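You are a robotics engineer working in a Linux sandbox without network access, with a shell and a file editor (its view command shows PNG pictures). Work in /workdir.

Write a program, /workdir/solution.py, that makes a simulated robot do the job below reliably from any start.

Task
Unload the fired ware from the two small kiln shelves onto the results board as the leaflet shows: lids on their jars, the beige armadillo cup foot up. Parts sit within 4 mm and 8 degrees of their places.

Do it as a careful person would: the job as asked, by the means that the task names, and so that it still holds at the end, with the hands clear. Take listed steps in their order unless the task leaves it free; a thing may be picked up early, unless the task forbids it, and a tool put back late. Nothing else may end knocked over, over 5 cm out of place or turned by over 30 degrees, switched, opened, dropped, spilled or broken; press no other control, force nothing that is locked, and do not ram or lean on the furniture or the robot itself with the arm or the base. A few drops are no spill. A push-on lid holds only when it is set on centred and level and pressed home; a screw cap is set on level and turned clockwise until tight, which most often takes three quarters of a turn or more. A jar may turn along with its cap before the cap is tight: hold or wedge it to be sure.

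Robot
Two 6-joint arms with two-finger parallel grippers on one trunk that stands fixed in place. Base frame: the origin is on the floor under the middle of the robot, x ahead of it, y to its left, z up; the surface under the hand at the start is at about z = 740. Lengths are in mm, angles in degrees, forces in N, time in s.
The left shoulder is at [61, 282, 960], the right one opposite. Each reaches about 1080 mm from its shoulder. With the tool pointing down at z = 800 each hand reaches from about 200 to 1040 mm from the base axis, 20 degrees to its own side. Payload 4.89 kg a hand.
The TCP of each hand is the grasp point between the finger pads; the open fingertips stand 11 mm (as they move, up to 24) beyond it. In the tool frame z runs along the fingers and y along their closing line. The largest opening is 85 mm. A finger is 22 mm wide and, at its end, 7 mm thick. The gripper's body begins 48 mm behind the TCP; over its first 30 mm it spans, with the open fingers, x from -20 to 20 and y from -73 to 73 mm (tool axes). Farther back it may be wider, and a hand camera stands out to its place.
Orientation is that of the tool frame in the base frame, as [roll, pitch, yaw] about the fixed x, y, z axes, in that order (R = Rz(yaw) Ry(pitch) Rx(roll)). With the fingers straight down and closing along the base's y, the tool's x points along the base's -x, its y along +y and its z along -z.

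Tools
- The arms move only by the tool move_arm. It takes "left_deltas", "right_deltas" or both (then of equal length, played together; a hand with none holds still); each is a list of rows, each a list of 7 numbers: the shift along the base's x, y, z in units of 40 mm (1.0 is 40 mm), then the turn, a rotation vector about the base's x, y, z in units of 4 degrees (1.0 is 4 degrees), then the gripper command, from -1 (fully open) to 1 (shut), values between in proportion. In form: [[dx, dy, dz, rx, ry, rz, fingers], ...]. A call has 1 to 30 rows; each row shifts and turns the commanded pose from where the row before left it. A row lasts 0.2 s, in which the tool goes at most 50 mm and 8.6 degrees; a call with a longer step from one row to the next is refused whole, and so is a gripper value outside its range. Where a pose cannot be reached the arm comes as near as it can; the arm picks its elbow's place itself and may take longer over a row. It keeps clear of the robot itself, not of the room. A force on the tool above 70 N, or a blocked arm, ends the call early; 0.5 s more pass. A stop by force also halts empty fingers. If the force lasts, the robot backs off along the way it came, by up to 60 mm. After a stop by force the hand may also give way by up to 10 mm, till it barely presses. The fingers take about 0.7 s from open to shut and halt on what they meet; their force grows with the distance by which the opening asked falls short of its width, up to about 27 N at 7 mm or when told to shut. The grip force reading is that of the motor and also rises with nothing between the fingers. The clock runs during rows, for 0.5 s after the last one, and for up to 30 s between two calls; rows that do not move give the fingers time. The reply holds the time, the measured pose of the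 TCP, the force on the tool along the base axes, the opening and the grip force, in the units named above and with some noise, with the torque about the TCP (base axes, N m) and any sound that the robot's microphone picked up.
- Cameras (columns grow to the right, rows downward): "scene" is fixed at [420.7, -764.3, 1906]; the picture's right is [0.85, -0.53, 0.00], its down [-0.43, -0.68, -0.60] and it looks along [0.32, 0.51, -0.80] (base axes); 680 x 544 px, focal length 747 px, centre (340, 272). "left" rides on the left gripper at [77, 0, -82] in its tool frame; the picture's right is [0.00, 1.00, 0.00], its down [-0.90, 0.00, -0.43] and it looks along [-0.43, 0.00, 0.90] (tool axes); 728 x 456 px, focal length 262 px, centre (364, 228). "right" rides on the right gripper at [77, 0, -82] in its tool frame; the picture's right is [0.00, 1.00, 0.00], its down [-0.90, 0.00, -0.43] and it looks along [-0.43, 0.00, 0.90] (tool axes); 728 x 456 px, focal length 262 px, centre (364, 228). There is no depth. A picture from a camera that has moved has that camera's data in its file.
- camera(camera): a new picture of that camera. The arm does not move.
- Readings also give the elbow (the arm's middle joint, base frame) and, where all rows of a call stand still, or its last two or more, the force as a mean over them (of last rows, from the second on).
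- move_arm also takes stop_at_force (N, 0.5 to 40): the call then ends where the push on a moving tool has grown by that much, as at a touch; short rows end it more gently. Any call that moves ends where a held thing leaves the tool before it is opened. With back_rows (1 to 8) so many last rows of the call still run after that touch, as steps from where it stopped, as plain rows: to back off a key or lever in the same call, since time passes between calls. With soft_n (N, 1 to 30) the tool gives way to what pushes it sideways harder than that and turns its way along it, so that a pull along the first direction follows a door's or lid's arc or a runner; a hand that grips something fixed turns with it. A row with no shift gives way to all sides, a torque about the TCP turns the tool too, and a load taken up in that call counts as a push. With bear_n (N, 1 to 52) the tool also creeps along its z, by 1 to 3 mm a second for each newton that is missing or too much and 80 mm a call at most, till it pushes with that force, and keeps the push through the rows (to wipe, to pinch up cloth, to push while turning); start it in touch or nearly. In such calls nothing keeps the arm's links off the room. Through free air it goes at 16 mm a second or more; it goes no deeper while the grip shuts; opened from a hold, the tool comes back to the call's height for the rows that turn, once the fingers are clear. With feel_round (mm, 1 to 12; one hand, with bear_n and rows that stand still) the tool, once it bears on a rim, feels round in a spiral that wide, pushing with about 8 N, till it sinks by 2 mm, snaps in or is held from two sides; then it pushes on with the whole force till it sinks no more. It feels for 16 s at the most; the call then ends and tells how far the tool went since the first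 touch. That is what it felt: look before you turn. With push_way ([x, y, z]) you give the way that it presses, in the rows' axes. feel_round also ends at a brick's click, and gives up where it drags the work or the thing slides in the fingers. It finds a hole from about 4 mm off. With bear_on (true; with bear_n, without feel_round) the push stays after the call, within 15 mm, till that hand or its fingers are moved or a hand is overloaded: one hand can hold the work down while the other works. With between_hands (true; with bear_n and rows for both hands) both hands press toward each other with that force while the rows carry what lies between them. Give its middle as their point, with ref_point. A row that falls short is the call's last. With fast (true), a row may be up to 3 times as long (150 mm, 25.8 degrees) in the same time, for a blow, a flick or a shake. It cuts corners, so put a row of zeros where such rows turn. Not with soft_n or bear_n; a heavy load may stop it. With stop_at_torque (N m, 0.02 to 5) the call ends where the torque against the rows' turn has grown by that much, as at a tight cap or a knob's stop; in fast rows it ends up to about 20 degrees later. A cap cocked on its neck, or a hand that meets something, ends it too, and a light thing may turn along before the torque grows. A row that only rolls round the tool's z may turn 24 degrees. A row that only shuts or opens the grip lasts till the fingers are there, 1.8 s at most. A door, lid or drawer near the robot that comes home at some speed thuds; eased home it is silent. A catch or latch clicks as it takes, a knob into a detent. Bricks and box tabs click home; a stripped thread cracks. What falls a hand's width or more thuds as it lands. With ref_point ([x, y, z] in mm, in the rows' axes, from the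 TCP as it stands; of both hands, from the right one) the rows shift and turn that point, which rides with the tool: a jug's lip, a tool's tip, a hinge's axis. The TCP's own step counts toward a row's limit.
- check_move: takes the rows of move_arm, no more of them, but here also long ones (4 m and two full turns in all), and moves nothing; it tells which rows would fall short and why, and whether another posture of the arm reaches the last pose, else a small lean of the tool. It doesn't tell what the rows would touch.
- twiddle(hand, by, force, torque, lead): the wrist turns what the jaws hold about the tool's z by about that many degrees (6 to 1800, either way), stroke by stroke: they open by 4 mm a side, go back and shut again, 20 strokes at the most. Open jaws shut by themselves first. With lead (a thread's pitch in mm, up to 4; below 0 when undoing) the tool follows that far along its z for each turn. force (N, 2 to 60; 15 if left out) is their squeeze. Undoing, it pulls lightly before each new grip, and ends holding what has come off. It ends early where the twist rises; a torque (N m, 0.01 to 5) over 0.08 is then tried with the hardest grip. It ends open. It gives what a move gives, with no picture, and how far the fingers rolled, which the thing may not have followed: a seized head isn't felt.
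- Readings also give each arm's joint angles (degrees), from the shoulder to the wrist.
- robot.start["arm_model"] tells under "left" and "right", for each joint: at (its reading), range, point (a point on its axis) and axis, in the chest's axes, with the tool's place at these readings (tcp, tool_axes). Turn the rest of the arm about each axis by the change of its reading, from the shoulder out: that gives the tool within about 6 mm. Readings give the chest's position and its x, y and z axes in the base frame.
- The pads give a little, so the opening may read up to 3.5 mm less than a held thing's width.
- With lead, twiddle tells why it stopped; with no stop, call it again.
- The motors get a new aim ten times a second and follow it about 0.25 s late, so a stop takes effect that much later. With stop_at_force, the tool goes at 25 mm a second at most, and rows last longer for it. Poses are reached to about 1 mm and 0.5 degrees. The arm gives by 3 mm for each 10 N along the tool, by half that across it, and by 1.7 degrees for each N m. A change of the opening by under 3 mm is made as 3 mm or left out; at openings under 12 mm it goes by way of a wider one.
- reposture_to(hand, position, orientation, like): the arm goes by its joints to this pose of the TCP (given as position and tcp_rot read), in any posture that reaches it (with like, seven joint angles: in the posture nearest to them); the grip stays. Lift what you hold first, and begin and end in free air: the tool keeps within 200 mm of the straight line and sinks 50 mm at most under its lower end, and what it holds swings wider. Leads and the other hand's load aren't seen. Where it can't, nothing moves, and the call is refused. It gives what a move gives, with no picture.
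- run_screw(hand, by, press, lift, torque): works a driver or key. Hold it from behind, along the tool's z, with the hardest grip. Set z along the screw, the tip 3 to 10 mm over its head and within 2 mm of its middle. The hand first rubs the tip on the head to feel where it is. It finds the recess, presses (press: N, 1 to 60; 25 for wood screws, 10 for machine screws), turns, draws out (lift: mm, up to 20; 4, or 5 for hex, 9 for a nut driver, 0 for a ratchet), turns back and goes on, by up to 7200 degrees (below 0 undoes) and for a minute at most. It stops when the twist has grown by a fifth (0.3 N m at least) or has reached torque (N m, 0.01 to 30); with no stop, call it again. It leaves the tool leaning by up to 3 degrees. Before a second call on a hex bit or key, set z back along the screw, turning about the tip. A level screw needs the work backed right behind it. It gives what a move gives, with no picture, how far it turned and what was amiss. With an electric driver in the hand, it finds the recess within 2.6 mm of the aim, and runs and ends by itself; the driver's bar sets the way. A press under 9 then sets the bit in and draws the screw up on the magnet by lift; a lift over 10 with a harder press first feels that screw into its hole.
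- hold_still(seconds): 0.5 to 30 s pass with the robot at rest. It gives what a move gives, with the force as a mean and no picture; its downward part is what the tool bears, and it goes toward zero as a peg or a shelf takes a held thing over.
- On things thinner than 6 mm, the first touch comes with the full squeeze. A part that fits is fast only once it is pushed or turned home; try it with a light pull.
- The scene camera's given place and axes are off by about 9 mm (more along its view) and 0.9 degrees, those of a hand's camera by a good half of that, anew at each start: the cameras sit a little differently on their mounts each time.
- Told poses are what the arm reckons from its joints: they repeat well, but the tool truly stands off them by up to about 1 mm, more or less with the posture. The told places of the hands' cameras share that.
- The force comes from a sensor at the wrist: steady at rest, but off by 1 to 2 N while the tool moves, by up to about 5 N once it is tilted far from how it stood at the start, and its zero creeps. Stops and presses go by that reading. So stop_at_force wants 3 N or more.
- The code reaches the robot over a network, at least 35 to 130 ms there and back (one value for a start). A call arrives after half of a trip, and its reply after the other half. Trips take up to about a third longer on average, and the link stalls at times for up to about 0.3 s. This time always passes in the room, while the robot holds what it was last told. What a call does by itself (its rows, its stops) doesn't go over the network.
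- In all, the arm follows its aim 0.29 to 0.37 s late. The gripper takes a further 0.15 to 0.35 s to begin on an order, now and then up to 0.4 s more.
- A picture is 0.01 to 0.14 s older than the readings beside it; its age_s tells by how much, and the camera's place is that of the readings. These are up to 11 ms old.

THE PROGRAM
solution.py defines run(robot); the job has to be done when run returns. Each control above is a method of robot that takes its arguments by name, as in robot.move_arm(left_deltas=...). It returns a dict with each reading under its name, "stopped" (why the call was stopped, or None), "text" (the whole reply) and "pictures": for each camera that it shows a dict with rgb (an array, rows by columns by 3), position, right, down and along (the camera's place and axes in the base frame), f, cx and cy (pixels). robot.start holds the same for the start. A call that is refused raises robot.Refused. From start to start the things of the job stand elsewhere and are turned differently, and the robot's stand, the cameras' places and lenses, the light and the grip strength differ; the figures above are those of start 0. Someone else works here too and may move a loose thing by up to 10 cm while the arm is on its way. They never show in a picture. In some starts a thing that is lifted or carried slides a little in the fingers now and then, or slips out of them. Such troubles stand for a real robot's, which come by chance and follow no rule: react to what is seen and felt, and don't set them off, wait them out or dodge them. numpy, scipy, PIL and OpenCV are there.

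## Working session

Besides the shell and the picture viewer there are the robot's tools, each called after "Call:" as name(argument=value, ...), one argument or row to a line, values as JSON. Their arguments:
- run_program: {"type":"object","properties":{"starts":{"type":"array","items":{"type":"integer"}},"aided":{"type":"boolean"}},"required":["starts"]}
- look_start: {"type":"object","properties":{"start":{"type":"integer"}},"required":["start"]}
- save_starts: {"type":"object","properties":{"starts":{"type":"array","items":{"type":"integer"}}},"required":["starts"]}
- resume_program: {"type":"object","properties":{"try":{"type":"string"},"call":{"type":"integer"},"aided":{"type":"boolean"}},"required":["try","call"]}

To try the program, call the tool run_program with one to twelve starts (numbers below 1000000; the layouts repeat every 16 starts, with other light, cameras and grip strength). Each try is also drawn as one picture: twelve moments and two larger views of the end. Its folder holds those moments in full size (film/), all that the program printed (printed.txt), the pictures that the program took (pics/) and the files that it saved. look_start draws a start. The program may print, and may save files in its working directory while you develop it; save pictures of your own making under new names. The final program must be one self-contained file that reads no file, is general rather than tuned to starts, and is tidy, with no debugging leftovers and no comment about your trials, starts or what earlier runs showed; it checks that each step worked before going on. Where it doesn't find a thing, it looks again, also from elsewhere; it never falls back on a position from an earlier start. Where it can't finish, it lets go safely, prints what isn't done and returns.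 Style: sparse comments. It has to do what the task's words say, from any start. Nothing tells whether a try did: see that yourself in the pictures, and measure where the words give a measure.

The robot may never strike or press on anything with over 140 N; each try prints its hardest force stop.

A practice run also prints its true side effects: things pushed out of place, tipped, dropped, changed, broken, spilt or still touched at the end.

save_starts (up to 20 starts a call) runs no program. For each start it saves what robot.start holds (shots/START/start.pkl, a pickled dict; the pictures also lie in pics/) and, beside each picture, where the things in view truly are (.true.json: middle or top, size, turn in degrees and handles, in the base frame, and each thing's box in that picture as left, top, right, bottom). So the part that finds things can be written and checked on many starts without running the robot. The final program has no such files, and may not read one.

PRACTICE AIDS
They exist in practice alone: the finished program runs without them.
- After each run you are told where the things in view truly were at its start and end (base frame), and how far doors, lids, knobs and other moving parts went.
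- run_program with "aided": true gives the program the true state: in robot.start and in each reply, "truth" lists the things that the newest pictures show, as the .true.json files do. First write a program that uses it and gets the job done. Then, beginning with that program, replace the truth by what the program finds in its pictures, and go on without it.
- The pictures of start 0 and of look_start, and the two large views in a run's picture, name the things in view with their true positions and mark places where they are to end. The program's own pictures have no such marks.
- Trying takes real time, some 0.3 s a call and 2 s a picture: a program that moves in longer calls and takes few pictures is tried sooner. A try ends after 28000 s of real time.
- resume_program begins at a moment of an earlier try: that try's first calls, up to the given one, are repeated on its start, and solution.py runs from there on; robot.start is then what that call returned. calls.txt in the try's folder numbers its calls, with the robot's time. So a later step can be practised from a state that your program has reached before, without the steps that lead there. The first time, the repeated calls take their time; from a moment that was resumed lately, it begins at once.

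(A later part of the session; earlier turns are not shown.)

Call:
run_program(
  starts=[0,1,2,3,4,5,6,7,8,11,12,13],
  aided=true,
)

```text
start 0: the program ran to its end; ended at 1397 s after 582 calls; force stops 0; side effects: none; picture: runs/015_start0/film.png
truly, at the start (base frame, mm): results board middle [867.0, -39.0, 763.0], turned -90.0 degrees; armadillo cup middle [802.0, -357.0, 787.0], turned -85.0 degrees; armadillo cup middle [876.0, 361.0, 787.0], turned -92.0 degrees; armadillo cup middle [782.0, 234.0, 787.0], turned -92.0 degrees; armadillo cup middle [892.0, -349.0, 787.0], turned -85.0 degrees; spice jar middle [971.0, 228.0, 792.0], turned -92.0 degrees; spice jar lid middle [904.0, -478.0, 781.0], turned -175.0 degrees; spice jar middle [992.0, -339.0, 792.0], turned -85.0 degrees; spice jar lid middle [876.0, 231.0, 781.0], turned 178.0 degrees; spice jar middle [1004.0, -469.0, 792.0], turned -85.0 degrees; spice jar lid middle [786.0, 364.0, 781.0], turned 178.0 degrees; posy vase middle [976.0, 357.0, 806.0], turned -92.0 degrees; posy vase middle [948.0, -409.0, 806.0], turned -85.0 degrees; draw ring middle [814.0, -486.0, 772.0], turned -85.0 degrees; draw ring middle [829.0, 298.0, 772.0], turned -92.0 degrees; draw ring middle [853.0, -417.0, 772.0], turned -85.0 degrees
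truly, at the end (base frame, mm): results board middle [867.0, -39.0, 763.0], turned -90.0 degrees; armadillo cup middle [860.0, 80.0, 776.0], turned 73.0 degrees; armadillo cup middle [861.0, 0.0, 776.0], turned 91.0 degrees; armadillo cup middle [861.0, -79.0, 776.0], turned -126.0 degrees; armadillo cup middle [862.0, -160.0, 776.0], turned -69.0 degrees; spice jar middle [937.0, 41.0, 781.0], turned -122.0 degrees; spice jar lid middle [938.0, 41.0, 817.0], turned -140.0 degrees; spice jar middle [939.0, -38.0, 781.0], turned 22.0 degrees; spice jar lid middle [939.0, -38.0, 817.0], turned 169.0 degrees; spice jar middle [939.0, -119.0, 781.0], turned 7.0 degrees; spice jar lid middle [940.0, -119.0, 817.0], turned 165.0 degrees; posy vase middle [938.0, 122.0, 795.0], turned -114.0 degrees; posy vase middle [940.0, -200.0, 795.0], turned -76.0 degrees; draw ring middle [788.0, 125.0, 769.0], turned -35.0 degrees; draw ring middle [788.0, 68.0, 769.0], turned -82.0 degrees; draw ring middle [788.0, 9.0, 769.0], turned -90.0 degrees
will drop ['amber lid', 'rust cup', 'teal vase']
  [115 ['stopped in row 6 (left hand): the held thing left the tool; the commanded pose is now the measured one']]
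black lid: it has slipped
amber lid: the fingers missed it
  [159 ['heard: thud']]
DROPPED amber lid [773. 282. 888.]
amber lid: it has slipped
  [223 ['heard: thud']]
DROPPED teal vase [ 944. -285.  918.]
teal vase: it has slipped
  [269 ['heard: thud']]
DROPPED rust cup [866. 148. 900.]
rust cup: it has slipped
  [454 ['stopped in row 6 (left hand): the held thing left the tool; the commanded pose is now the measured one']]
dark ring: it has slipped
rust cup: it cannot be set down as it is held
Not done: []
calls 582 real 1974

start 1: the program ran to its end; ended at 728 s after 341 calls; force stops 0; side effects: none; picture: runs/015_start1/film.png
truly, at the start (base frame, mm): results board middle [812.0, -52.0, 763.0], turned -94.0 degrees; armadillo cup middle [830.0, -360.0, 787.0], turned -80.0 degrees; armadillo cup middle [841.0, 371.0, 787.0], turned -93.0 degrees; armadillo cup middle [745.0, 245.0, 787.0], turned -93.0 degrees; armadillo cup middle [919.0, -344.0, 787.0], turned -80.0 degrees; spice jar middle [935.0, 236.0, 792.0], turned -93.0 degrees; spice jar lid middle [941.0, -472.0, 781.0], turned -170.0 degrees; spice jar middle [1017.0, -327.0, 792.0], turned -80.0 degrees; spice jar lid middle [840.0, 241.0, 781.0], turned 177.0 degrees; spice jar middle [1040.0, -455.0, 792.0], turned -80.0 degrees; spice jar lid middle [751.0, 375.0, 781.0], turned 177.0 degrees; posy vase middle [941.0, 366.0, 806.0], turned -93.0 degrees; posy vase middle [979.0, -399.0, 806.0], turned -80.0 degrees; draw ring middle [853.0, -488.0, 772.0], turned -80.0 degrees; draw ring middle [793.0, 308.0, 772.0], turned -93.0 degrees; draw ring middle [886.0, -416.0, 772.0], turned -80.0 degrees
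truly, at the end (base frame, mm): results board middle [812.0, -52.0, 763.0], turned -94.0 degrees; armadillo cup middle [815.0, 69.0, 776.0], turned 69.0 degrees; armadillo cup middle [809.0, -12.0, 776.0], turned -103.0 degrees; armadillo cup middle [804.0, -91.0, 776.0], turned -140.0 degrees; armadillo cup middle [797.0, -171.0, 776.0], turned -19.0 degrees; spice jar middle [891.0, 23.0, 781.0], turned -124.0 degrees; spice jar lid middle [892.0, 23.0, 817.0], turned -133.0 degrees; spice jar middle [884.0, -57.0, 781.0], turned -24.0 degrees; spice jar lid middle [884.0, -58.0, 817.0], turned 143.0 degrees; spice jar middle [878.0, -137.0, 781.0], turned -114.0 degrees; spice jar lid middle [878.0, -138.0, 817.0], turned 127.0 degrees; posy vase middle [897.0, 102.0, 795.0], turned -107.0 degrees; posy vase middle [872.0, -218.0, 795.0], turned -82.0 degrees; draw ring middle [747.0, 118.0, 769.0], turned -64.0 degrees; draw ring middle [742.0, 62.0, 769.0], turned -95.0 degrees; draw ring middle [739.0, 3.0, 769.0], turned -79.0 degrees
will drop ['beige cup', 'dark ring', 'yellow ring']
  [219 ['heard: thud']]
DROPPED beige cup [ 919. -344.  936.]
beige cup: it has slipped
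  [277 ['heard: thud']]
DROPPED yellow ring [742.  61. 871.]
yellow ring: it has slipped
  [310 ['heard: thud']]
DROPPED dark ring [734. -54. 871.]
dark ring: it has slipped
Not done: []
calls 341 real 1092

start 2: the program ran to its end; ended at 927 s after 420 calls; force stops 0; side effects: none; picture: runs/015_start2/film.png
truly, at the start (base frame, mm): results board middle [839.0, 44.0, 763.0], turned -98.0 degrees; armadillo cup middle [762.0, -255.0, 787.0], turned -86.0 degrees; armadillo cup middle [934.0, 463.0, 787.0], turned -93.0 degrees; armadillo cup middle [836.0, 339.0, 787.0], turned -93.0 degrees; armadillo cup middle [852.0, -248.0, 787.0], turned -86.0 degrees; spice jar middle [1026.0, 328.0, 792.0], turned -93.0 degrees; spice jar lid middle [862.0, -378.0, 781.0], turned -176.0 degrees; spice jar middle [951.0, -240.0, 792.0], turned -86.0 degrees; spice jar lid middle [931.0, 333.0, 781.0], turned 177.0 degrees; spice jar middle [961.0, -370.0, 792.0], turned -86.0 degrees; spice jar lid middle [844.0, 468.0, 781.0], turned 177.0 degrees; posy vase middle [1034.0, 457.0, 806.0], turned -93.0 degrees; posy vase middle [906.0, -309.0, 806.0], turned -86.0 degrees; draw ring middle [772.0, -385.0, 772.0], turned -86.0 degrees; draw ring middle [885.0, 401.0, 772.0], turned -93.0 degrees; draw ring middle [812.0, -316.0, 772.0], turned -86.0 degrees
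truly, at the end (base frame, mm): results board middle [839.0, 44.0, 763.0], turned -98.0 degrees; armadillo cup middle [850.0, 164.0, 776.0], turned 4.0 degrees; armadillo cup middle [839.0, 85.0, 776.0], turned -111.0 degrees; armadillo cup middle [828.0, 5.0, 776.0], turned -136.0 degrees; armadillo cup middle [815.0, -75.0, 776.0], turned -8.0 degrees; spice jar middle [922.0, 113.0, 781.0], turned 146.0 degrees; spice jar lid middle [922.0, 113.0, 817.0], turned -137.0 degrees; spice jar middle [909.0, 34.0, 781.0], turned 13.0 degrees; spice jar lid middle [910.0, 34.0, 817.0], turned 142.0 degrees; spice jar middle [900.0, -45.0, 781.0], turned 4.0 degrees; spice jar lid middle [901.0, -45.0, 817.0], turned 131.0 degrees; posy vase middle [933.0, 192.0, 795.0], turned -96.0 degrees; posy vase middle [889.0, -125.0, 795.0], turned -79.0 degrees; draw ring middle [786.0, 218.0, 769.0], turned -32.0 degrees; draw ring middle [777.0, 161.0, 769.0], turned -100.0 degrees; draw ring middle [768.0, 103.0, 769.0], turned -95.0 degrees
will drop ['blue jar', 'cone pack', 'red cup']
  [52 ['heard: thud']]
DROPPED blue jar [989. 252. 906.]
blue jar: it has slipped
  [269 ['heard: thud']]
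DROPPED red cup [835. 288. 901.]
red cup: it has slipped
  [388 ['heard: thud']]
DROPPED cone pack [ 731. -180.  875.]
cone pack: it has slipped
Not done: []
calls 420 real 1318

start 3: the program ran to its end; ended at 1441 s after 722 calls; force stops 0; side effects: none; picture: runs/015_start3/film.png
truly, at the start (base frame, mm): results board middle [787.0, -17.0, 763.0], turned -102.0 degrees; armadillo cup middle [702.0, -304.0, 787.0], turned -88.0 degrees; armadillo cup middle [790.0, 437.0, 787.0], turned -93.0 degrees; armadillo cup middle [693.0, 312.0, 787.0], turned -93.0 degrees; armadillo cup middle [792.0, -301.0, 787.0], turned -88.0 degrees; spice jar middle [882.0, 301.0, 792.0], turned -93.0 degrees; spice jar lid middle [796.0, -431.0, 781.0], turned -178.0 degrees; spice jar middle [892.0, -298.0, 792.0], turned -88.0 degrees; spice jar lid middle [788.0, 307.0, 781.0], turned 177.0 degrees; spice jar middle [896.0, -427.0, 792.0], turned -88.0 degrees; spice jar lid middle [700.0, 441.0, 781.0], turned 177.0 degrees; posy vase middle [889.0, 431.0, 806.0], turned -93.0 degrees; posy vase middle [844.0, -364.0, 806.0], turned -88.0 degrees; draw ring middle [706.0, -434.0, 772.0], turned -88.0 degrees; draw ring middle [741.0, 374.0, 772.0], turned -93.0 degrees; draw ring middle [749.0, -367.0, 772.0], turned -88.0 degrees
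truly, at the end (base frame, mm): results board middle [787.0, -17.0, 763.0], turned -102.0 degrees; armadillo cup middle [805.0, 101.0, 776.0], turned 78.0 degrees; armadillo cup middle [790.0, 23.0, 776.0], turned -123.0 degrees; armadillo cup middle [774.0, -55.0, 776.0], turned -111.0 degrees; armadillo cup middle [758.0, -134.0, 776.0], turned -80.0 degrees; spice jar middle [873.0, 46.0, 781.0], turned -108.0 degrees; spice jar lid middle [874.0, 46.0, 817.0], turned -106.0 degrees; spice jar middle [856.0, -30.0, 781.0], turned 71.0 degrees; spice jar lid middle [857.0, -30.0, 817.0], turned 139.0 degrees; spice jar middle [840.0, -109.0, 781.0], turned -110.0 degrees; spice jar lid middle [841.0, -109.0, 817.0], turned 127.0 degrees; posy vase middle [891.0, 126.0, 795.0], turned -114.0 degrees; posy vase middle [827.0, -189.0, 795.0], turned -82.0 degrees; draw ring middle [744.0, 160.0, 769.0], turned -6.0 degrees; draw ring middle [732.0, 103.0, 769.0], turned -99.0 degrees; draw ring middle [720.0, 46.0, 769.0], turned -135.0 degrees
will drop ['beige cup', 'black jar', 'orange ring']
DROPPED black jar [857. -32. 905.]
black jar: it has slipped
blue lid: the fingers missed it
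DROPPED beige cup [728.  -5. 843.]
beige cup: it has slipped
  [268 ['heard: thud']]
DROPPED orange ring [ 753. -395.  872.]
red cup: it has slipped
beige cup: it does not go home
beige cup: it is not where it was
beige cup: it has moved
Not done: []
calls 722 real 2206

start 4: the program ran to its end; ended at 1592 s after 615 calls; force stops 0; side effects: none; picture: runs/015_start4/film.png
truly, at the start (base frame, mm): results board middle [849.0, 12.0, 763.0], turned -97.0 degrees; armadillo cup middle [809.0, -294.0, 787.0], turned -101.0 degrees; armadillo cup middle [883.0, 439.0, 787.0], turned -99.0 degrees; armadillo cup middle [773.0, 326.0, 787.0], turned -99.0 degrees; armadillo cup middle [898.0, -311.0, 787.0], turned -101.0 degrees; spice jar middle [961.0, 295.0, 792.0], turned -99.0 degrees; spice jar lid middle [872.0, -439.0, 781.0], turned 169.0 degrees; spice jar middle [996.0, -331.0, 792.0], turned -101.0 degrees; spice jar lid middle [867.0, 310.0, 781.0], turned 171.0 degrees; spice jar middle [970.0, -458.0, 792.0], turned -101.0 degrees; spice jar lid middle [794.0, 454.0, 781.0], turned 171.0 degrees; posy vase middle [982.0, 423.0, 806.0], turned -99.0 degrees; posy vase middle [934.0, -385.0, 806.0], turned -101.0 degrees; draw ring middle [784.0, -421.0, 772.0], turned -101.0 degrees; draw ring middle [828.0, 382.0, 772.0], turned -99.0 degrees; draw ring middle [841.0, -366.0, 772.0], turned -101.0 degrees
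truly, at the end (base frame, mm): results board middle [849.0, 12.0, 763.0], turned -97.0 degrees; armadillo cup middle [859.0, 131.0, 776.0], turned 42.0 degrees; armadillo cup middle [848.0, 52.0, 776.0], turned -117.0 degrees; armadillo cup middle [838.0, -28.0, 776.0], turned -18.0 degrees; armadillo cup middle [829.0, -106.0, 776.0], turned -3.0 degrees; spice jar middle [932.0, 83.0, 781.0], turned -125.0 degrees; spice jar lid middle [931.0, 69.0, 824.0], turned -179.0 degrees; spice jar middle [921.0, 3.0, 781.0], turned -87.0 degrees; spice jar lid middle [922.0, 3.0, 817.0], turned 134.0 degrees; spice jar middle [910.0, -76.0, 781.0], turned 20.0 degrees; spice jar lid middle [910.0, -76.0, 817.0], turned 122.0 degrees; posy vase middle [941.0, 162.0, 795.0], turned -112.0 degrees; posy vase middle [902.0, -156.0, 795.0], turned -91.0 degrees; draw ring middle [793.0, 185.0, 769.0], turned -47.0 degrees; draw ring middle [785.0, 128.0, 769.0], turned -112.0 degrees; draw ring middle [778.0, 70.0, 769.0], turned -106.0 degrees
will drop ['green cup', 'red cup', 'yellow ring']
amber jar: it is not where it was
  [112 ['stopped in row 3 (right hand): the held thing left the tool; the commanded pose is now the measured one']]
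blue lid: it has slipped
  [273 ['heard: thud']]
DROPPED green cup [835. -63. 902.]
green cup: it has slipped
  [320 ['heard: thud']]
DROPPED red cup [802. 166. 900.]
red cup: it has slipped
DROPPED yellow ring [828. 383. 871.]
yellow ring: it has slipped
Not done: ['blue lid']
calls 615 real 2245

start 5: the program ran to its end; ended at 869 s after 390 calls; force stops 0; side effects: none; picture: runs/015_start5/film.png
truly, at the start (base frame, mm): results board middle [851.0, -104.0, 763.0], turned -91.0 degrees; armadillo cup middle [744.0, -388.0, 787.0], turned -103.0 degrees; armadillo cup middle [814.0, 329.0, 787.0], turned -74.0 degrees; armadillo cup middle [765.0, 179.0, 787.0], turned -74.0 degrees; armadillo cup middle [832.0, -408.0, 787.0], turned -103.0 degrees; spice jar middle [947.0, 233.0, 792.0], turned -74.0 degrees; spice jar lid middle [804.0, -534.0, 781.0], turned 167.0 degrees; spice jar middle [930.0, -429.0, 792.0], turned -103.0 degrees; spice jar lid middle [856.0, 206.0, 781.0], turned -164.0 degrees; spice jar middle [901.0, -556.0, 792.0], turned -103.0 degrees; spice jar lid middle [728.0, 303.0, 781.0], turned -164.0 degrees; posy vase middle [910.0, 357.0, 806.0], turned -74.0 degrees; posy vase middle [867.0, -482.0, 806.0], turned -103.0 degrees; draw ring middle [716.0, -515.0, 772.0], turned -103.0 degrees; draw ring middle [789.0, 254.0, 772.0], turned -74.0 degrees; draw ring middle [774.0, -461.0, 772.0], turned -103.0 degrees
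truly, at the end (base frame, mm): results board middle [851.0, -104.0, 763.0], turned -91.0 degrees; armadillo cup middle [847.0, 16.0, 776.0], turned 1.0 degrees; armadillo cup middle [844.0, -64.0, 776.0], turned -152.0 degrees; armadillo cup middle [844.0, -143.0, 776.0], turned -120.0 degrees; armadillo cup middle [843.0, -224.0, 776.0], turned 132.0 degrees; spice jar middle [923.0, -24.0, 781.0], turned -104.0 degrees; spice jar lid middle [924.0, -25.0, 817.0], turned -159.0 degrees; spice jar middle [923.0, -105.0, 781.0], turned 26.0 degrees; spice jar lid middle [923.0, -105.0, 817.0], turned 158.0 degrees; spice jar middle [922.0, -184.0, 781.0], turned -97.0 degrees; spice jar lid middle [921.0, -184.0, 817.0], turned 146.0 degrees; posy vase middle [926.0, 55.0, 795.0], turned -112.0 degrees; posy vase middle [921.0, -266.0, 795.0], turned -136.0 degrees; draw ring middle [775.0, 62.0, 769.0], turned -77.0 degrees; draw ring middle [774.0, 4.0, 769.0], turned -60.0 degrees; draw ring middle [773.0, -54.0, 769.0], turned -97.0 degrees
will drop ['black jar', 'green cup', 'teal vase']
  [67 ['heard: thud']]
DROPPED black jar [ 930. -413.  911.]
black jar: it has slipped
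  [180 ['heard: thud']]
DROPPED teal vase [ 902. -342.  918.]
teal vase: it has slipped
  [212 ['heard: thud']]
DROPPED green cup [819. -87. 902.]
green cup: it has slipped
Not done: []
calls 390 real 1268

start 6: the program ran to its end; ended at 823 s after 411 calls; force stops 0; side effects: none; picture: runs/015_start6/film.png
truly, at the start (base frame, mm): results board middle [840.0, 73.0, 763.0], turned -90.0 degrees; armadillo cup middle [713.0, -250.0, 787.0], turned -87.0 degrees; armadillo cup middle [824.0, 497.0, 787.0], turned -84.0 degrees; armadillo cup middle [748.0, 358.0, 787.0], turned -84.0 degrees; armadillo cup middle [802.0, -245.0, 787.0], turned -87.0 degrees; spice jar middle [937.0, 378.0, 792.0], turned -84.0 degrees; spice jar lid middle [809.0, -375.0, 781.0], turned -177.0 degrees; spice jar middle [902.0, -240.0, 792.0], turned -87.0 degrees; spice jar lid middle [843.0, 368.0, 781.0], turned -174.0 degrees; spice jar middle [909.0, -370.0, 792.0], turned -87.0 degrees; spice jar lid middle [735.0, 488.0, 781.0], turned -174.0 degrees; posy vase middle [924.0, 507.0, 806.0], turned -84.0 degrees; posy vase middle [856.0, -308.0, 806.0], turned -87.0 degrees; draw ring middle [719.0, -380.0, 772.0], turned -87.0 degrees; draw ring middle [786.0, 427.0, 772.0], turned -84.0 degrees; draw ring middle [761.0, -313.0, 772.0], turned -87.0 degrees
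truly, at the end (base frame, mm): results board middle [840.0, 73.0, 763.0], turned -90.0 degrees; armadillo cup middle [835.0, 193.0, 776.0], turned -65.0 degrees; armadillo cup middle [836.0, 114.0, 776.0], turned -91.0 degrees; armadillo cup middle [834.0, 33.0, 776.0], turned -90.0 degrees; armadillo cup middle [834.0, -47.0, 776.0], turned 2.0 degrees; spice jar middle [912.0, 153.0, 781.0], turned -98.0 degrees; spice jar lid middle [913.0, 152.0, 817.0], turned -170.0 degrees; spice jar middle [912.0, 72.0, 781.0], turned 35.0 degrees; spice jar lid middle [913.0, 72.0, 817.0], turned 152.0 degrees; spice jar middle [912.0, -7.0, 781.0], turned -1.0 degrees; spice jar lid middle [912.0, -7.0, 817.0], turned 136.0 degrees; posy vase middle [913.0, 233.0, 795.0], turned -101.0 degrees; posy vase middle [913.0, -86.0, 795.0], turned -58.0 degrees; draw ring middle [763.0, 238.0, 769.0], turned -33.0 degrees; draw ring middle [763.0, 179.0, 769.0], turned -90.0 degrees; draw ring middle [763.0, 121.0, 769.0], turned -81.0 degrees
will drop ['rust cup', 'teal vase', 'yellow ring']
  [66 ['stopped in row 5 (right hand): the held thing left the tool; the commanded pose is now the measured one']]
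black jar: it has slipped
  [160 ['stopped in row 6 (left hand): the held thing left the tool; the commanded pose is now the measured one']]
amber lid: it has slipped
  [208 ['heard: thud']]
DROPPED teal vase [ 876. -228.  919.]
teal vase: it has slipped
teal vase: it is not where it was
  [262 ['heard: thud']]
DROPPED rust cup [834. 112. 900.]
rust cup: it has slipped
  [336 ['heard: thud']]
DROPPED yellow ring [784. 409. 871.]
yellow ring: it has slipped
Not done: []
calls 411 real 1189

start 7: the program ran to its end; ended at 1017 s after 491 calls; force stops 0; side effects: none; picture: runs/015_start7/film.png
truly, at the start (base frame, mm): results board middle [763.0, -23.0, 763.0], turned -93.0 degrees; armadillo cup middle [782.0, -362.0, 787.0], turned -90.0 degrees; armadillo cup middle [867.0, 393.0, 787.0], turned -98.0 degrees; armadillo cup middle [759.0, 278.0, 787.0], turned -98.0 degrees; armadillo cup middle [872.0, -361.0, 787.0], turned -90.0 degrees; spice jar middle [947.0, 250.0, 792.0], turned -98.0 degrees; spice jar lid middle [872.0, -491.0, 781.0], turned -180.0 degrees; spice jar middle [972.0, -361.0, 792.0], turned -90.0 degrees; spice jar lid middle [853.0, 264.0, 781.0], turned 172.0 degrees; spice jar middle [972.0, -491.0, 792.0], turned -90.0 degrees; spice jar lid middle [778.0, 406.0, 781.0], turned 172.0 degrees; posy vase middle [966.0, 379.0, 806.0], turned -98.0 degrees; posy vase middle [922.0, -426.0, 806.0], turned -90.0 degrees; draw ring middle [782.0, -492.0, 772.0], turned -90.0 degrees; draw ring middle [813.0, 335.0, 772.0], turned -98.0 degrees; draw ring middle [827.0, -427.0, 772.0], turned -90.0 degrees
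truly, at the end (base frame, mm): results board middle [763.0, -23.0, 763.0], turned -93.0 degrees; armadillo cup middle [764.0, 97.0, 776.0], turned 73.0 degrees; armadillo cup middle [759.0, 17.0, 776.0], turned -117.0 degrees; armadillo cup middle [755.0, -63.0, 776.0], turned -93.0 degrees; armadillo cup middle [751.0, -142.0, 776.0], turned -51.0 degrees; spice jar middle [840.0, 53.0, 781.0], turned -111.0 degrees; spice jar lid middle [840.0, 53.0, 817.0], turned -92.0 degrees; spice jar middle [835.0, -27.0, 781.0], turned -180.0 degrees; spice jar lid middle [836.0, -26.0, 817.0], turned 161.0 degrees; spice jar middle [832.0, -107.0, 781.0], turned -116.0 degrees; spice jar lid middle [832.0, -107.0, 817.0], turned 111.0 degrees; posy vase middle [844.0, 133.0, 795.0], turned -107.0 degrees; posy vase middle [828.0, -187.0, 795.0], turned -71.0 degrees; draw ring middle [694.0, 146.0, 769.0], turned -73.0 degrees; draw ring middle [691.0, 88.0, 769.0], turned -97.0 degrees; draw ring middle [688.0, 30.0, 769.0], turned -98.0 degrees
will drop ['amber lid', 'beige cup', 'cream ring']
black lid: the fingers missed it
  [142 ['heard: thud']]
DROPPED amber lid [780.  81. 888.]
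amber lid: it has slipped
DROPPED beige cup [702. -20. 933.]
beige cup: it has slipped
rust cup: there is no room to grasp it
beige cup: the board has moved
  [381 ['heard: thud']]
DROPPED cream ring [ 774. -438.  871.]
cream ring: it has slipped
Not done: []
calls 491 real 1442

start 8: the program ran to its end; ended at 854 s after 410 calls; force stops 0; side effects: none; picture: runs/015_start8/film.png
truly, at the start (base frame, mm): results board middle [854.0, 41.0, 763.0], turned -85.0 degrees; armadillo cup middle [792.0, -250.0, 787.0], turned -102.0 degrees; armadillo cup middle [836.0, 476.0, 787.0], turned -113.0 degrees; armadillo cup middle [703.0, 391.0, 787.0], turned -113.0 degrees; armadillo cup middle [880.0, -268.0, 787.0], turned -102.0 degrees; spice jar middle [878.0, 318.0, 792.0], turned -113.0 degrees; spice jar lid middle [854.0, -395.0, 781.0], turned 168.0 degrees; spice jar middle [978.0, -288.0, 792.0], turned -102.0 degrees; spice jar lid middle [791.0, 354.0, 781.0], turned 157.0 degrees; spice jar middle [952.0, -416.0, 792.0], turned -102.0 degrees; spice jar lid middle [753.0, 511.0, 781.0], turned 157.0 degrees; posy vase middle [928.0, 438.0, 806.0], turned -113.0 degrees; posy vase middle [916.0, -342.0, 806.0], turned -102.0 degrees; draw ring middle [766.0, -377.0, 772.0], turned -102.0 degrees; draw ring middle [769.0, 433.0, 772.0], turned -113.0 degrees; draw ring middle [823.0, -322.0, 772.0], turned -102.0 degrees
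truly, at the end (base frame, mm): results board middle [854.0, 41.0, 763.0], turned -85.0 degrees; armadillo cup middle [838.0, 160.0, 776.0], turned -73.0 degrees; armadillo cup middle [844.0, 83.0, 776.0], turned -124.0 degrees; armadillo cup middle [851.0, 0.0, 776.0], turned -122.0 degrees; armadillo cup middle [858.0, -80.0, 776.0], turned -52.0 degrees; spice jar middle [920.0, 126.0, 781.0], turned -134.0 degrees; spice jar lid middle [919.0, 126.0, 817.0], turned 106.0 degrees; spice jar middle [924.0, 46.0, 781.0], turned 34.0 degrees; spice jar lid middle [925.0, 46.0, 817.0], turned 121.0 degrees; spice jar middle [933.0, -34.0, 781.0], turned -7.0 degrees; spice jar lid middle [933.0, -33.0, 817.0], turned 104.0 degrees; posy vase middle [914.0, 206.0, 795.0], turned -122.0 degrees; posy vase middle [940.0, -115.0, 795.0], turned -71.0 degrees; draw ring middle [764.0, 199.0, 769.0], turned -59.0 degrees; draw ring middle [769.0, 142.0, 769.0], turned -117.0 degrees; draw ring middle [772.0, 83.0, 769.0], turned -104.0 degrees
will drop ['amber lid', 'black lid', 'yellow ring']
  [66 ['heard: thud', 'stopped in row 7 (right hand): the held thing left the tool; the commanded pose is now the measured one']]
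black jar: it has slipped
DROPPED black lid [829. 211. 888.]
black lid: it has slipped
DROPPED amber lid [753. 511. 889.]
amber lid: it has slipped
  [335 ['heard: thud']]
DROPPED yellow ring [768. 223. 871.]
yellow ring: it has slipped
Not done: []
calls 410 real 1266

start 11: the program ran to its end; ended at 2240 s after 867 calls; force stops 0; side effects: none; picture: runs/015_start11/film.png
truly, at the start (base frame, mm): results board middle [796.0, -67.0, 763.0], turned -89.0 degrees; armadillo cup middle [824.0, -353.0, 787.0], turned -107.0 degrees; armadillo cup middle [867.0, 387.0, 787.0], turned -102.0 degrees; armadillo cup middle [751.0, 279.0, 787.0], turned -102.0 degrees; armadillo cup middle [910.0, -379.0, 787.0], turned -107.0 degrees; spice jar middle [937.0, 239.0, 792.0], turned -102.0 degrees; spice jar lid middle [872.0, -504.0, 781.0], turned 163.0 degrees; spice jar middle [1006.0, -408.0, 792.0], turned -107.0 degrees; spice jar lid middle [844.0, 259.0, 781.0], turned 168.0 degrees; spice jar middle [968.0, -533.0, 792.0], turned -107.0 degrees; spice jar lid middle [779.0, 406.0, 781.0], turned 168.0 degrees; posy vase middle [964.0, 366.0, 806.0], turned -102.0 degrees; posy vase middle [939.0, -456.0, 806.0], turned -107.0 degrees; draw ring middle [786.0, -478.0, 772.0], turned -107.0 degrees; draw ring middle [809.0, 333.0, 772.0], turned -102.0 degrees; draw ring middle [848.0, -429.0, 772.0], turned -107.0 degrees
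truly, at the end (base frame, mm): results board middle [796.0, -67.0, 763.0], turned -89.0 degrees; armadillo cup middle [786.0, 53.0, 776.0], turned -94.0 degrees; armadillo cup middle [791.0, -28.0, 776.0], turned -110.0 degrees; armadillo cup middle [790.0, -107.0, 776.0], turned 154.0 degrees; armadillo cup middle [793.0, -187.0, 776.0], turned -147.0 degrees; spice jar middle [865.0, 16.0, 781.0], turned -118.0 degrees; spice jar lid middle [866.0, 16.0, 817.0], turned -166.0 degrees; spice jar middle [867.0, -64.0, 781.0], turned -175.0 degrees; spice jar lid middle [782.0, -377.0, 781.0], turned 112.0 degrees; spice jar middle [871.0, -146.0, 781.0], turned -119.0 degrees; spice jar lid middle [872.0, -146.0, 817.0], turned 22.0 degrees; posy vase middle [865.0, 96.0, 795.0], turned -111.0 degrees; posy vase middle [873.0, -226.0, 795.0], turned -95.0 degrees; draw ring middle [714.0, 97.0, 769.0], turned -87.0 degrees; draw ring middle [714.0, 38.0, 769.0], turned -93.0 degrees; draw ring middle [715.0, -20.0, 769.0], turned -109.0 degrees
ow the measured one']]
amber lid: it has slipped
DROPPED beige cup [ 910. -379.  922.]
beige cup: it has slipped
DROPPED orange ring [ 848. -428.  871.]
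orange ring: it has slipped
DROPPED dark ring [717. -78. 871.]
dark ring: it has slipped
dark ring: it is not where it was
dark ring: it is not where it was
dark ring: it is not where it was
dark ring: it is not where it was
dark ring: it is not where it was
Traceback (most recent call last):
  File "solution.py", line 1616, in run
    _run(Rec())
    ~~~~^^^^^^^
  File "solution.py", line 1543, in run
    job.do()
    ~~~~~~^^
  File "solution.py", line 1534, in do
    self.work()
    ~~~~~~~~~^^
  File "solution.py", line 1502, in work
    self.advance(part)
    ~~~~~~~~~~~~^^^^^^
  File "solution.py", line 1475, in advance
    self.search(other)
    ~~~~~~~~~~~^^^^^^^
  File "solution.py", line 1207, in search
    self.comb(place)
    ~~~~~~~~~^^^^^^^
  File "solution.py", line 1192, in comb
    views = self.look_round(self.arms["left" if place[1] > self.scene.board[0][1] / 2 else "right"], place)
  File "solution.py", line 1170, in look_round
    views = [self.view_from(arm, viewpoint(point + UP * 20, heading * arm.side, lean, 310))
             ~~~~~~~~~~~~~~^^^^^^^^^^^^^^^^^^^^^^^^^^^^^^^^^^^^^^^^^^^^^^^^^^^^^^^^^^^^^^^^
  File "solution.py", line 1120, in view_from
    self.travel(arm, next((pose for pose in turns if abs(posture(arm.hand, pose)[1]) < 166
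    ~~~~~~~~~~~^^^^^^^^^^^^^^^^^^^^^^^^^^^^^^^^^^^^^^^^^^^^^^^^^^^^^^^^^^^^^^^^^^^^^^^^^^^
  File "solution.py", line 1111, in travel
    arm.go(*[shifted(pose, UP * max(0, height - pose[0][2])) for pose in (arm.aim, end)], end,
    ~~~~~~^^^^^^^^^^^^^^^^^^^^^^^^^^^^^^^^^^^^^^^^^^^^^^^^^^^^^^^^^^^^^^^^^^^^^^^^^^^^^^^^^^^^
  File "solution.py", line 672, in go
    stopped = self.play(self.rows_through(poses, step))
  File "solution.py", line 1574, in _drop_play
    return _play(self, rows, **options)
  File "solution.py", line 644, in play
    self.readings.update(self.robot.move_arm(**{self.hand + "_deltas": deltas}, **options))
                         ~~~~~~~~~~~~~~~~~~~^^^^^^^^^^^^^^^^^^^^^^^^^^^^^^^^^^^^^^^^^^^^^^
  File "solution.py", line 1600, in call
    raise RuntimeError('dev cap')
RuntimeError: dev cap
calls 867 real 3007

start 12: the program ran to its end; ended at 837 s after 400 calls; force stops 0; side effects: none; picture: runs/015_start12/film.png
truly, at the start (base frame, mm): results board middle [859.0, -85.0, 763.0], turned -85.0 degrees; armadillo cup middle [782.0, -427.0, 787.0], turned -78.0 degrees; armadillo cup middle [831.0, 333.0, 787.0], turned -101.0 degrees; armadillo cup middle [717.0, 224.0, 787.0], turned -101.0 degrees; armadillo cup middle [870.0, -409.0, 787.0], turned -78.0 degrees; spice jar middle [903.0, 186.0, 792.0], turned -101.0 degrees; spice jar lid middle [897.0, -536.0, 781.0], turned -168.0 degrees; spice jar middle [968.0, -388.0, 792.0], turned -78.0 degrees; spice jar lid middle [810.0, 205.0, 781.0], turned 169.0 degrees; spice jar middle [995.0, -516.0, 792.0], turned -78.0 degrees; spice jar lid middle [743.0, 351.0, 781.0], turned 169.0 degrees; posy vase middle [929.0, 314.0, 806.0], turned -101.0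 degrees; posy vase middle [933.0, -462.0, 806.0], turned -78.0 degrees; draw ring middle [809.0, -554.0, 772.0], turned -78.0 degrees; draw ring middle [774.0, 279.0, 772.0], turned -101.0 degrees; draw ring middle [840.0, -481.0, 772.0], turned -78.0 degrees
truly, at the end (base frame, mm): results board middle [859.0, -85.0, 763.0], turned -85.0 degrees; armadillo cup middle [844.0, 34.0, 776.0], turned 72.0 degrees; armadillo cup middle [850.0, -45.0, 776.0], turned -103.0 degrees; armadillo cup middle [857.0, -125.0, 776.0], turned -135.0 degrees; armadillo cup middle [864.0, -205.0, 776.0], turned 125.0 degrees; spice jar middle [924.0, 1.0, 781.0], turned -166.0 degrees; spice jar lid middle [925.0, 1.0, 817.0], turned -86.0 degrees; spice jar middle [930.0, -79.0, 781.0], turned 27.0 degrees; spice jar lid middle [931.0, -79.0, 817.0], turned 131.0 degrees; spice jar middle [937.0, -158.0, 781.0], turned -77.0 degrees; spice jar lid middle [938.0, -158.0, 817.0], turned 161.0 degrees; posy vase middle [919.0, 81.0, 795.0], turned -139.0 degrees; posy vase middle [944.0, -239.0, 795.0], turned -64.0 degrees; draw ring middle [768.0, 73.0, 769.0], turned -52.0 degrees; draw ring middle [773.0, 16.0, 769.0], turned -83.0 degrees; draw ring middle [777.0, -42.0, 769.0], turned -68.0 degrees
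will drop ['amber lid', 'blue jar', 'cream ring']
  [52 ['heard: thud']]
DROPPED blue jar [919.  48. 905.]
blue jar: it has slipped
  [147 ['heard: thud']]
DROPPED amber lid [744. 333. 888.]
amber lid: it has slipped
  [308 ['heard: thud']]
DROPPED cream ring [ 794. -327.  871.]
cream ring: it has slipped
Not done: []
calls 400 real 1216

start 13: the program ran to its end; ended at 880 s after 410 calls; force stops 0; side effects: none; picture: runs/015_start13/film.png
truly, at the start (base frame, mm): results board middle [811.0, -12.0, 763.0], turned -100.0 degrees; armadillo cup middle [815.0, -315.0, 787.0], turned -96.0 degrees; armadillo cup middle [821.0, 438.0, 787.0], turned -85.0 degrees; armadillo cup middle [743.0, 301.0, 787.0], turned -85.0 degrees; armadillo cup middle [905.0, -325.0, 787.0], turned -96.0 degrees; spice jar middle [932.0, 318.0, 792.0], turned -85.0 degrees; spice jar lid middle [891.0, -454.0, 781.0], turned 174.0 degrees; spice jar middle [1004.0, -336.0, 792.0], turned -96.0 degrees; spice jar lid middle [837.0, 309.0, 781.0], turned -175.0 degrees; spice jar middle [990.0, -465.0, 792.0], turned -96.0 degrees; spice jar lid middle [731.0, 430.0, 781.0], turned -175.0 degrees; posy vase middle [920.0, 447.0, 806.0], turned -85.0 degrees; posy vase middle [947.0, -395.0, 806.0], turned -96.0 degrees; draw ring middle [801.0, -445.0, 772.0], turned -96.0 degrees; draw ring middle [782.0, 370.0, 772.0], turned -85.0 degrees; draw ring middle [853.0, -385.0, 772.0], turned -96.0 degrees
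truly, at the end (base frame, mm): results board middle [811.0, -12.0, 763.0], turned -100.0 degrees; armadillo cup middle [827.0, 107.0, 776.0], turned 78.0 degrees; armadillo cup middle [811.0, 29.0, 776.0], turned -106.0 degrees; armadillo cup middle [797.0, -50.0, 776.0], turned -97.0 degrees; armadillo cup middle [781.0, -128.0, 776.0], turned 140.0 degrees; spice jar middle [896.0, 56.0, 781.0], turned -151.0 degrees; spice jar lid middle [896.0, 55.0, 817.0], turned -146.0 degrees; spice jar middle [880.0, -27.0, 781.0], turned -114.0 degrees; spice jar lid middle [881.0, -26.0, 817.0], turned 149.0 degrees; spice jar middle [865.0, -104.0, 781.0], turned -121.0 degrees; spice jar lid middle [866.0, -103.0, 817.0], turned 137.0 degrees; posy vase middle [911.0, 134.0, 795.0], turned -106.0 degrees; posy vase middle [853.0, -182.0, 795.0], turned -85.0 degrees; draw ring middle [764.0, 164.0, 769.0], turned 0.0 degrees; draw ring middle [753.0, 108.0, 769.0], turned -89.0 degrees; draw ring middle [742.0, 50.0, 769.0], turned -104.0 degrees
will drop ['black jar', 'blue jar', 'cream ring']
  [52 ['heard: thud']]
DROPPED blue jar [902. 103. 905.]
blue jar: it has slipped
black jar: it is not where it was
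  [109 ['heard: thud']]
DROPPED black jar [881. -25. 906.]
black jar: it has slipped
  [189 ['stopped in row 4 (left hand): the held thing left the tool; the commanded pose is now the measured one']]
amber lid: it has slipped
DROPPED cream ring [ 780. -104.  872.]
cream ring: it has slipped
Not done: []
calls 410 real 1297
```

```bash
cd /workdir; cat > dev/story.sh <<'EOF'
#!/bin/bash
# short account of the troubled parts of a run
grep -vE "^  \[[0-9]+ pic|^board |^grip 0\.[5-9].*\[0\. 0\. 0\.\]|^width False|^jar 0|^shelf|paleness|^landing .* goal|^down True gap -?0|^way .* [0-4]\.[0-9] 1$|^pick .* 0\.[5-9].*\[ ?-?[01]\.[0-9 ]+ +-?[01]\.[0-9 ]+ +-?0\. ?\]$|^placed .* 0\.[5-9]" /workdir/runs/$1/notes.txt | sed -n '/=====/,$p' | cut -c1-150 | sed -E 's/([0-9]\.[0-9])[0-9]{6,}/\1/g'
EOF
chmod +x dev/story.sh; dev/story.sh 015_start4 | head -120
```

```text
===== blue jar 100.7
===== black jar 136.1
way black jar right 5.5 6
===== amber jar 173.1
pick amber jar 0.04 [ 979.3 -468.4  765. ] [ 8.7 -8.8  0. ]
TROUBLE it is not where it was
===== amber jar 183.7
SEARCH amber jar [ 970.6 -459.6  765. ]
   hunt amber jar 0.79 [ 936.2 -443.9  792.6] [0. 0. 1.]
===== blue lid 222.8
way blue lid right 6.3 6
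grip 0.79 [0.9 0.1 0.3] [-0.5  1.1 -0.4]
  [112 TEXT ['stopped in row 3 (right hand): the held thing left the tool; the commanded pose is now the measured one']]
TROUBLE it has slipped
===== blue lid 253.4
after slip 0.0 [916.1  79.3 865.3]
===== blue lid 256.5
SEARCH blue lid [933.8  81.7 819.2]
weak blue jar 0.30 shown 1.00
weak blue jar 0.40 shown 1.00
   hunt blue lid 0.39 [934.2  67.  809. ] [-0.9  0.3  0.4]
   hunt blue lid 0.36 [933.   67.  808.3] [-0.8  0.4  0.5]
weak blue jar 0.31 shown 1.00
weak blue jar 0.33 shown 0.60
weak blue jar 0.35 shown 1.00
===== black lid 535.0
weak blue jar 0.33 shown 1.00
weak blue jar 0.35 shown 1.00
weak blue jar 0.38 shown 0.86
===== amber lid 580.5
way amber lid left 5.1 6
grip 0.80 [ 1.  -0.3 -0.7] [ 0.9 -0.6  0.5]
weak blue jar 0.25 shown 0.89
down True gap 1.2 [ 2.5 -0.6  3. ] 20.8
weak blue jar 0.36 shown 0.92
===== white vase 613.9
===== teal vase 640.1
weak blue jar 0.39 shown 0.61
===== green cup 668.9
  [273 TEXT ['heard: thud']]
DROPPED green cup [835.2 -62.5 901.8]
TROUBLE it has slipped
===== green cup 687.5
after slip 0.0 [835.4 -62.8 915.2]
===== green cup 690.6
SEARCH green cup [832.7 -59.9 880.3]
weak blue jar 0.35 shown 1.00
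   hunt green cup 0.46 [ 796.9 -156.7  784.1] [0. 0. 1.]
   hunt green cup 0.64 [ 801.1 -156.   786.4] [-0.7 -0.2  0.7]
weak blue jar 0.37 shown 0.97
weak blue jar 0.39 shown 1.00
down True gap -1.0 [ 0.1 -1.   1.5] 56.8
===== rust cup 752.9
weak blue jar 0.29 shown 1.00
weak blue jar 0.30 shown 1.00
===== red cup 783.7
  [320 TEXT ['heard: thud']]
DROPPED red cup [802.4 166.3 899.9]
TROUBLE it has slipped
===== red cup 800.7
after slip 0.0 [802.8 166.7 913.8]
===== red cup 803.8
SEARCH red cup [802.5 166.6 877.7]
weak blue jar 0.35 shown 1.00
weak blue jar 0.38 shown 1.00
weak blue jar 0.27 shown 1.00
   hunt red cup 0.39 [727.4 142.8 761.8] [-0.6 -0.7  0.4]
weak blue jar 0.32 shown 1.00
weak blue jar 0.32 shown 0.90
weak blue jar 0.33 shown 1.00
   hunt red cup 0.63 [727.7 147.8 760.2] [-0.6 -0.7  0.3]
way red cup left 14.9 9
weak blue jar 0.39 shown 0.86
pick red cup 0.58 [743.3 164.8 751. ] [ 2.7  0.6 -1.9]
landing red cup [761.3 452.9 765. ] 4.7
down True gap -7.2 [-0.6 -1.  -0.1] 56.3
===== red cup 1007.2
pick red cup 0.82 [761.9 457.1 765. ] [ 0. -1. -0.]
weak blue jar 0.38 shown 1.00
weak blue jar 0.33 shown 0.97
===== beige cup 1038.2
way beige cup right 1.2 None
meeting 26.6 [782.4   7.7 865.7] [ 0.8  0.5 -0.3]
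taken False 57.9 [-0.8 -1.4  0.1] [-3.1 -1.6  0.3]
down True gap -1.2 [ 2.3 -1.7  1.7] 57.9
placed beige cup 0.48 [-0.5 -0.7  0.2] tilt 1.6
===== cream ring 1103.1
weak blue jar 0.27 shown 1.00
===== yellow ring 1136.5
DROPPED yellow ring [827.9 382.6 871.2]
TROUBLE it has slipped
===== yellow ring 1157.1
after slip 0.0 [826.2 381.  891.9]
===== yellow ring 1160.2
SEARCH yellow ring [827.9 382.5 863.7]
   hunt yellow ring 0.82 [826.8 383.  772.5] [0. 0. 1.]
weak blue jar 0.24 shown 1.00
weak blue jar 0.38 shown 0.71
weak blue jar 0.37 shown 1.00
===== orange ring 1205.7
weak blue jar 0.38 shown 0.77
weak blue jar 0.23 shown 1.00
===== dark ring 1234.3
weak beige cup 0.40 shown 1.00
===== cone pack 1263.7
weak blue jar 0.34 shown 1.00
===== blue lid 1308.5
SEARCH blue lid [933.8  81.7 819.2]
weak blue jar 0.32 shown 1.00
   hunt blue lid 0.36 [933.5  65.6 806.1] [-0.4  0.7  0.6]
weak blue jar 0.39 shown 1.00
   hunt blue lid 0.40 [933.9  66.5 808.7] [-0.8  0.4  0.4]
weak blue jar 0.35 shown 1.00
weak cone pack 0.38 shown 1.00
weak blue jar 0.34 shown 1.00
weak blue jar 0.35 shown 1.00
```

```bash
cd /workdir && dev/story.sh 015_start11 | head -190
```

```text
===== blue jar 101.3
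===== black jar 136.9
===== amber jar 179.9
===== blue lid 206.5
===== black lid 237.7
===== amber lid 272.1
way amber lid left 5.2 6
  [129 TEXT ['heard: thud', 'stopped in row 9 (left hand): the held thing left the tool; the commanded pose is now the measured one']]
TROUBLE it has slipped
===== amber lid 288.4
after slip 0.0 [779.5 298.3 923. ]
===== amber lid 291.5
SEARCH amber lid [785.5 303.4 873.1]
   hunt amber lid 0.40 [698.3 287.5 780.7] [-0.  0.  1.]
   hunt amber lid 0.67 [702.9 297.  782.1] [ 0.5  0.5 -0.7]
way amber lid None inf 49
CLEAR red cup
pick red cup 0.81 [754.3 273.  765. ] [ 3.  -6.1 -0. ]
TROUBLE it has moved
===== amber lid 336.0
way amber lid None inf 50
CLEAR red cup
landing red cup [852.6 261.7 765. ] 0.0
===== amber lid 380.0
way amber lid left 6.0 None
pick amber lid 0.78 [694.1 289.3 792. ] [-0.7 -0.2 -1.3]
meeting 20.4 [729.3 -51.3 829.3] [ 0.3 -0.8 -0.5]
taken False 19.5 [-1.  -1.7 -2.9] [1.4 3.5 0.4]
grip 0.70 [ 0.8  0.  -2. ] [ 0.1 -3.   0.1]
grip 0.74 [-1.  -0.   1.7] [0.2 1.1 0.2]
  [176 TEXT ['stopped in row 5 (right hand): the held thing left the tool; the commanded pose is now the measured one']]
TROUBLE it has slipped
===== amber lid 443.7
after slip 0.0 [ 860.5 -139.1  867.1]
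===== amber lid 446.8
SEARCH amber lid [ 869.1 -144.2  817.3]
   hunt amber lid 0.45 [963.9 -40.1 755.8] [ 0. -0.  1.]
   hunt amber lid 0.36 [ 794.8 -184.4  777.8] [-0. -0.  1.]
   hunt amber lid 0.69 [957.1 -42.3 764.6] [-0.6 -0.1  0.8]
way amber lid right 6.7 7
pick amber lid 0.66 [966.  -40.9 753.6] [-0.3 -0.1  1.7]
grip 0.69 [-0.4 -0.4  1.2] [ 1.6  2.1 -0.4]
===== white vase 504.3
===== teal vase 532.9
===== green cup 561.0
===== rust cup 586.6
===== red cup 616.7
===== beige cup 642.0
way beige cup right 1.1 None
meeting 27.5 [731.8 -81.  842.5] [ 0.5  0.7 -0.4]
DROPPED beige cup [ 910.1 -378.7  922. ]
TROUBLE it has slipped
===== beige cup 667.7
after slip 0.0 [ 909.5 -378.4  935.7]
===== beige cup 670.7
SEARCH beige cup [ 910.1 -378.7  899.9]
   hunt beige cup 0.52 [ 979.7 -425.7  787.1] [ 0. -0.  1.]
   hunt beige cup 0.68 [ 982.1 -427.4  784.8] [ 0. -0. -1.]
down False gap -2.0 [-0.1 -1.5  1.7] 57.6
===== cream ring 717.4
===== yellow ring 743.2
pick yellow ring 0.83 [811.5 329.7 765. ] [ 2.5 -3.2 -0. ]
===== orange ring 773.3
DROPPED orange ring [ 848.2 -428.2  871.1]
TROUBLE it has slipped
===== orange ring 792.1
after slip 0.0 [ 847.3 -427.2  891.6]
===== orange ring 795.1
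SEARCH orange ring [ 848.2 -428.2  863.4]
   hunt orange ring 0.85 [ 850.5 -426.5  772.5] [-0.  0.  1.]
===== dark ring 830.9
DROPPED dark ring [717.4 -77.8 870.9]
TROUBLE it has slipped
===== dark ring 853.3
after slip 0.0 [717.  -78.4 891.5]
===== dark ring 856.4
SEARCH dark ring [717.3 -78.  863.4]
   hunt dark ring 0.45 [739.1 -33.5 778. ] [ 0.3 -0.3  0.9]
   hunt dark ring 0.44 [811.7 -34.  771.9] [-1.   0.3 -0. ]
   hunt dark ring 0.41 [811.4 -32.  765.9] [-1.   0.2  0. ]
   hunt dark ring 0.41 [810.  -35.7 767.4] [-0.9  0.4  0. ]
   hunt dark ring 0.40 [896.   39.5 780.8] [-1.  -0.  -0.1]
   hunt dark ring 0.38 [813.5 -30.2 778.3] [-1. -0. -0.]
   hunt dark ring 0.37 [897.2  52.4 765.4] [-1.  -0.  -0.2]
   hunt dark ring 0.44 [811.1  55.9 770.1] [-1.  -0.   0.1]
   hunt dark ring 0.42 [810.9  56.1 769.4] [-1.  -0.   0.1]
   hunt dark ring 0.36 [1042.5 -434.8  774.9] [-0.9  0.3 -0.3]
===== cone pack 1082.3
weak orange ring 0.40 shown 1.00
===== dark ring 1130.7
SEARCH dark ring [717.3 -78.  863.4]
   hunt dark ring 0.41 [738.5 -31.8 776.4] [ 0.2 -0.5  0.8]
   hunt dark ring 0.47 [896.5  46.  777.7] [-1.  -0.  -0.1]
way dark ring None inf 14
CLEAR blue jar
pick blue jar 0.17 [873.   20.8 754. ] [ 7.6  4.5 -0. ]
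TROUBLE it is not where it was
===== blue jar 1224.1
SEARCH blue jar [865.4  16.3 754. ]
weak dark ring 0.27 shown 0.71
weak dark ring 0.31 shown 1.00
weak dark ring 0.17 shown 0.92
   hunt dark ring 0.39 [897.8  44.  776.6] [-1.  -0.  -0.1]
   hunt dark ring 0.39 [897.8  44.  776.6] [-1.  -0.  -0.1]
   hunt blue jar 0.38 [864.6  14.6 781.6] [-0.  0.  1.]
   hunt blue jar 0.37 [865.5  15.4 781.6] [-0. -0.  1.]
   hunt dark ring 0.45 [738.  -31.2 768.1] [-0.9  0.3  0.4]
   hunt dark ring 0.44 [739.  -33.1 778.1] [ 0.3 -0.3  0.9]
   hunt blue jar 0.38 [864.6  14.6 781.6] [-0.  0.  1.]
   hunt blue jar 0.37 [865.5  15.4 781.6] [-0. -0.  1.]
   hunt dark ring 0.35 [737.9 -31.9 775. ] [ 0.1 -0.1  1. ]
   hunt blue jar 0.46 [867.2  15.5 781.6] [-0. -0.  1.]
   hunt blue jar 0.46 [867.1  15.5 781.6] [0. 0. 1.]
   hunt blue jar 0.46 [867.2  15.5 781.6] [-0. -0.  1.]
===== dark ring 1368.6
SEARCH dark ring [903.9  46.2 778.6]
   hunt dark ring 0.49 [895.8  46.1 777.4] [-1.  -0.  -0.2]
   hunt dark ring 0.52 [900.1 -90.9 774.4] [-1.  -0.1 -0.2]
way dark ring None inf 14
CLEAR black jar
pick black jar 0.04 [868.3 -64.4 754. ] [ 1.5 -0.7 -0. ]
TROUBLE it is not where it was
===== black jar 1412.2
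SEARCH black jar [866.8 -63.6 754. ]
weak orange ring 0.27 shown 1.00
weak orange ring 0.27 shown 0.94
weak dark ring 0.16 shown 0.62
   hunt dark ring 0.55 [901.  -91.7 774.4] [-1.  -0.1 -0.1]
   hunt dark ring 0.55 [901.  -91.7 774.4] [-1.  -0.1 -0.1]
weak dark ring 0.08 shown 0.71
   hunt dark ring 0.36 [ 904.6 -141.9  786.8] [-1.   0.  -0.1]
   hunt dark ring 0.39 [902.  -92.7 774.7] [-1. -0. -0.]
   hunt dark ring 0.39 [902.  -92.7 774.7] [-1. -0. -0.]
   hunt dark ring 0.36 [1041.  -436.3  777.6] [-0.9  0.3 -0.3]
===== black lid 1714.9
SEARCH dark ring [908.4 -90.9 775.2]
weak orange ring 0.29 shown 0.95
   hunt dark ring 0.52 [900.2 -92.7 775.3] [-1.  -0.  -0.1]
   hunt dark ring 0.55 [897.6  48.2 768.1] [-1.  -0.  -0.1]
===== dark ring 1738.4
way dark ring None inf 14
CLEAR black lid
weak orange ring 0.29 shown 1.00
landing black lid [ 781.8 -376.2  765. ] 0.0
===== dark ring 1780.1
way dark ring None inf 13
CLEAR blue jar
pick blue jar -0.02 [868.5  17.3 754. ] [0.5 1.9 0. ]
TROUBLE it is not where it was
===== blue jar 1791.1
SEARCH blue jar [868.   15.5 754. ]
weak dark ring 0.27 shown 0.76
weak orange ring 0.37 shown 1.00
weak dark ring 0.28 shown 1.00
   hunt black jar 0.89 [866.5 -64.1 781.5] [-0. -0.  1.]
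weak dark ring 0.08 shown 1.00
   hunt dark ring 0.41 [898.8  47.8 769.8] [-1.  -0.  -0.1]
   hunt dark ring 0.41 [898.8  47.8 769.8] [-1.  -0.  -0.1]
   hunt blue jar 0.37 [866.1  15.8 781.6] [-0. -0.  1.]
   hunt blue jar 0.36 [865.6  15.8 781.6] [ 0. -0.  1.]
   hunt blue jar 0.37 [866.1  15.8 781.6] [-0. -0.  1.]
   hunt blue jar 0.36 [865.6  15.8 781.6] [ 0. -0.  1.]
   hunt blue jar 0.48 [866.5  15.3 781.6] [-0. -0.  1.]
   hunt blue jar 0.47 [866.1  15.4 781.6] [0. 0. 1.]
   hunt blue jar 0.48 [866.5  15.3 781.6] [-0. -0.  1.]
===== dark ring 1925.5
SEARCH dark ring [905.8  48.4 769. ]
   hunt dark ring 0.54 [896.6  15.8 777.7] [-1.  -0.1 -0.2]
way dark ring None inf 13
CLEAR blue jar
weak dark ring 0.23 shown 0.79
pick blue jar -0.08 [871.9  11.9 754. ] [ 5.7 -3.4 -0. ]
TROUBLE it is not where it was
===== blue jar 1959.3
SEARCH blue jar [866.3  15.4 754. ]
   hunt blue jar 0.36 [865.7  15.8 781.6] [ 0. -0.  1.]
   hunt blue jar 0.35 [866.   15.7 781.6] [-0. -0.  1.]
   hunt blue jar 0.36 [865.7  15.8 781.6] [ 0. -0.  1.]
   hunt blue jar 0.35 [866.   15.7 781.6] [-0. -0.  1.]
   hunt blue jar 0.47 [866.2  15.5 781.6] [ 0. -0.  1.]
   hunt blue jar 0.44 [866.5  15.6 781.6] [-0. -0.  1.]
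   hunt blue jar 0.47 [866.2  15.5 781.6] [ 0. -0.  1.]
===== dark ring 2086.1
way dark ring None inf 13
CLEAR blue jar
weak dark ring 0.36 shown 0.77
pick blue jar -0.01 [872.1  17.5 754. ] [6.1 2.3 0. ]
TROUBLE it is not where it was
===== blue jar 2101.4
SEARCH blue jar [866.   15.2 754. ]
```

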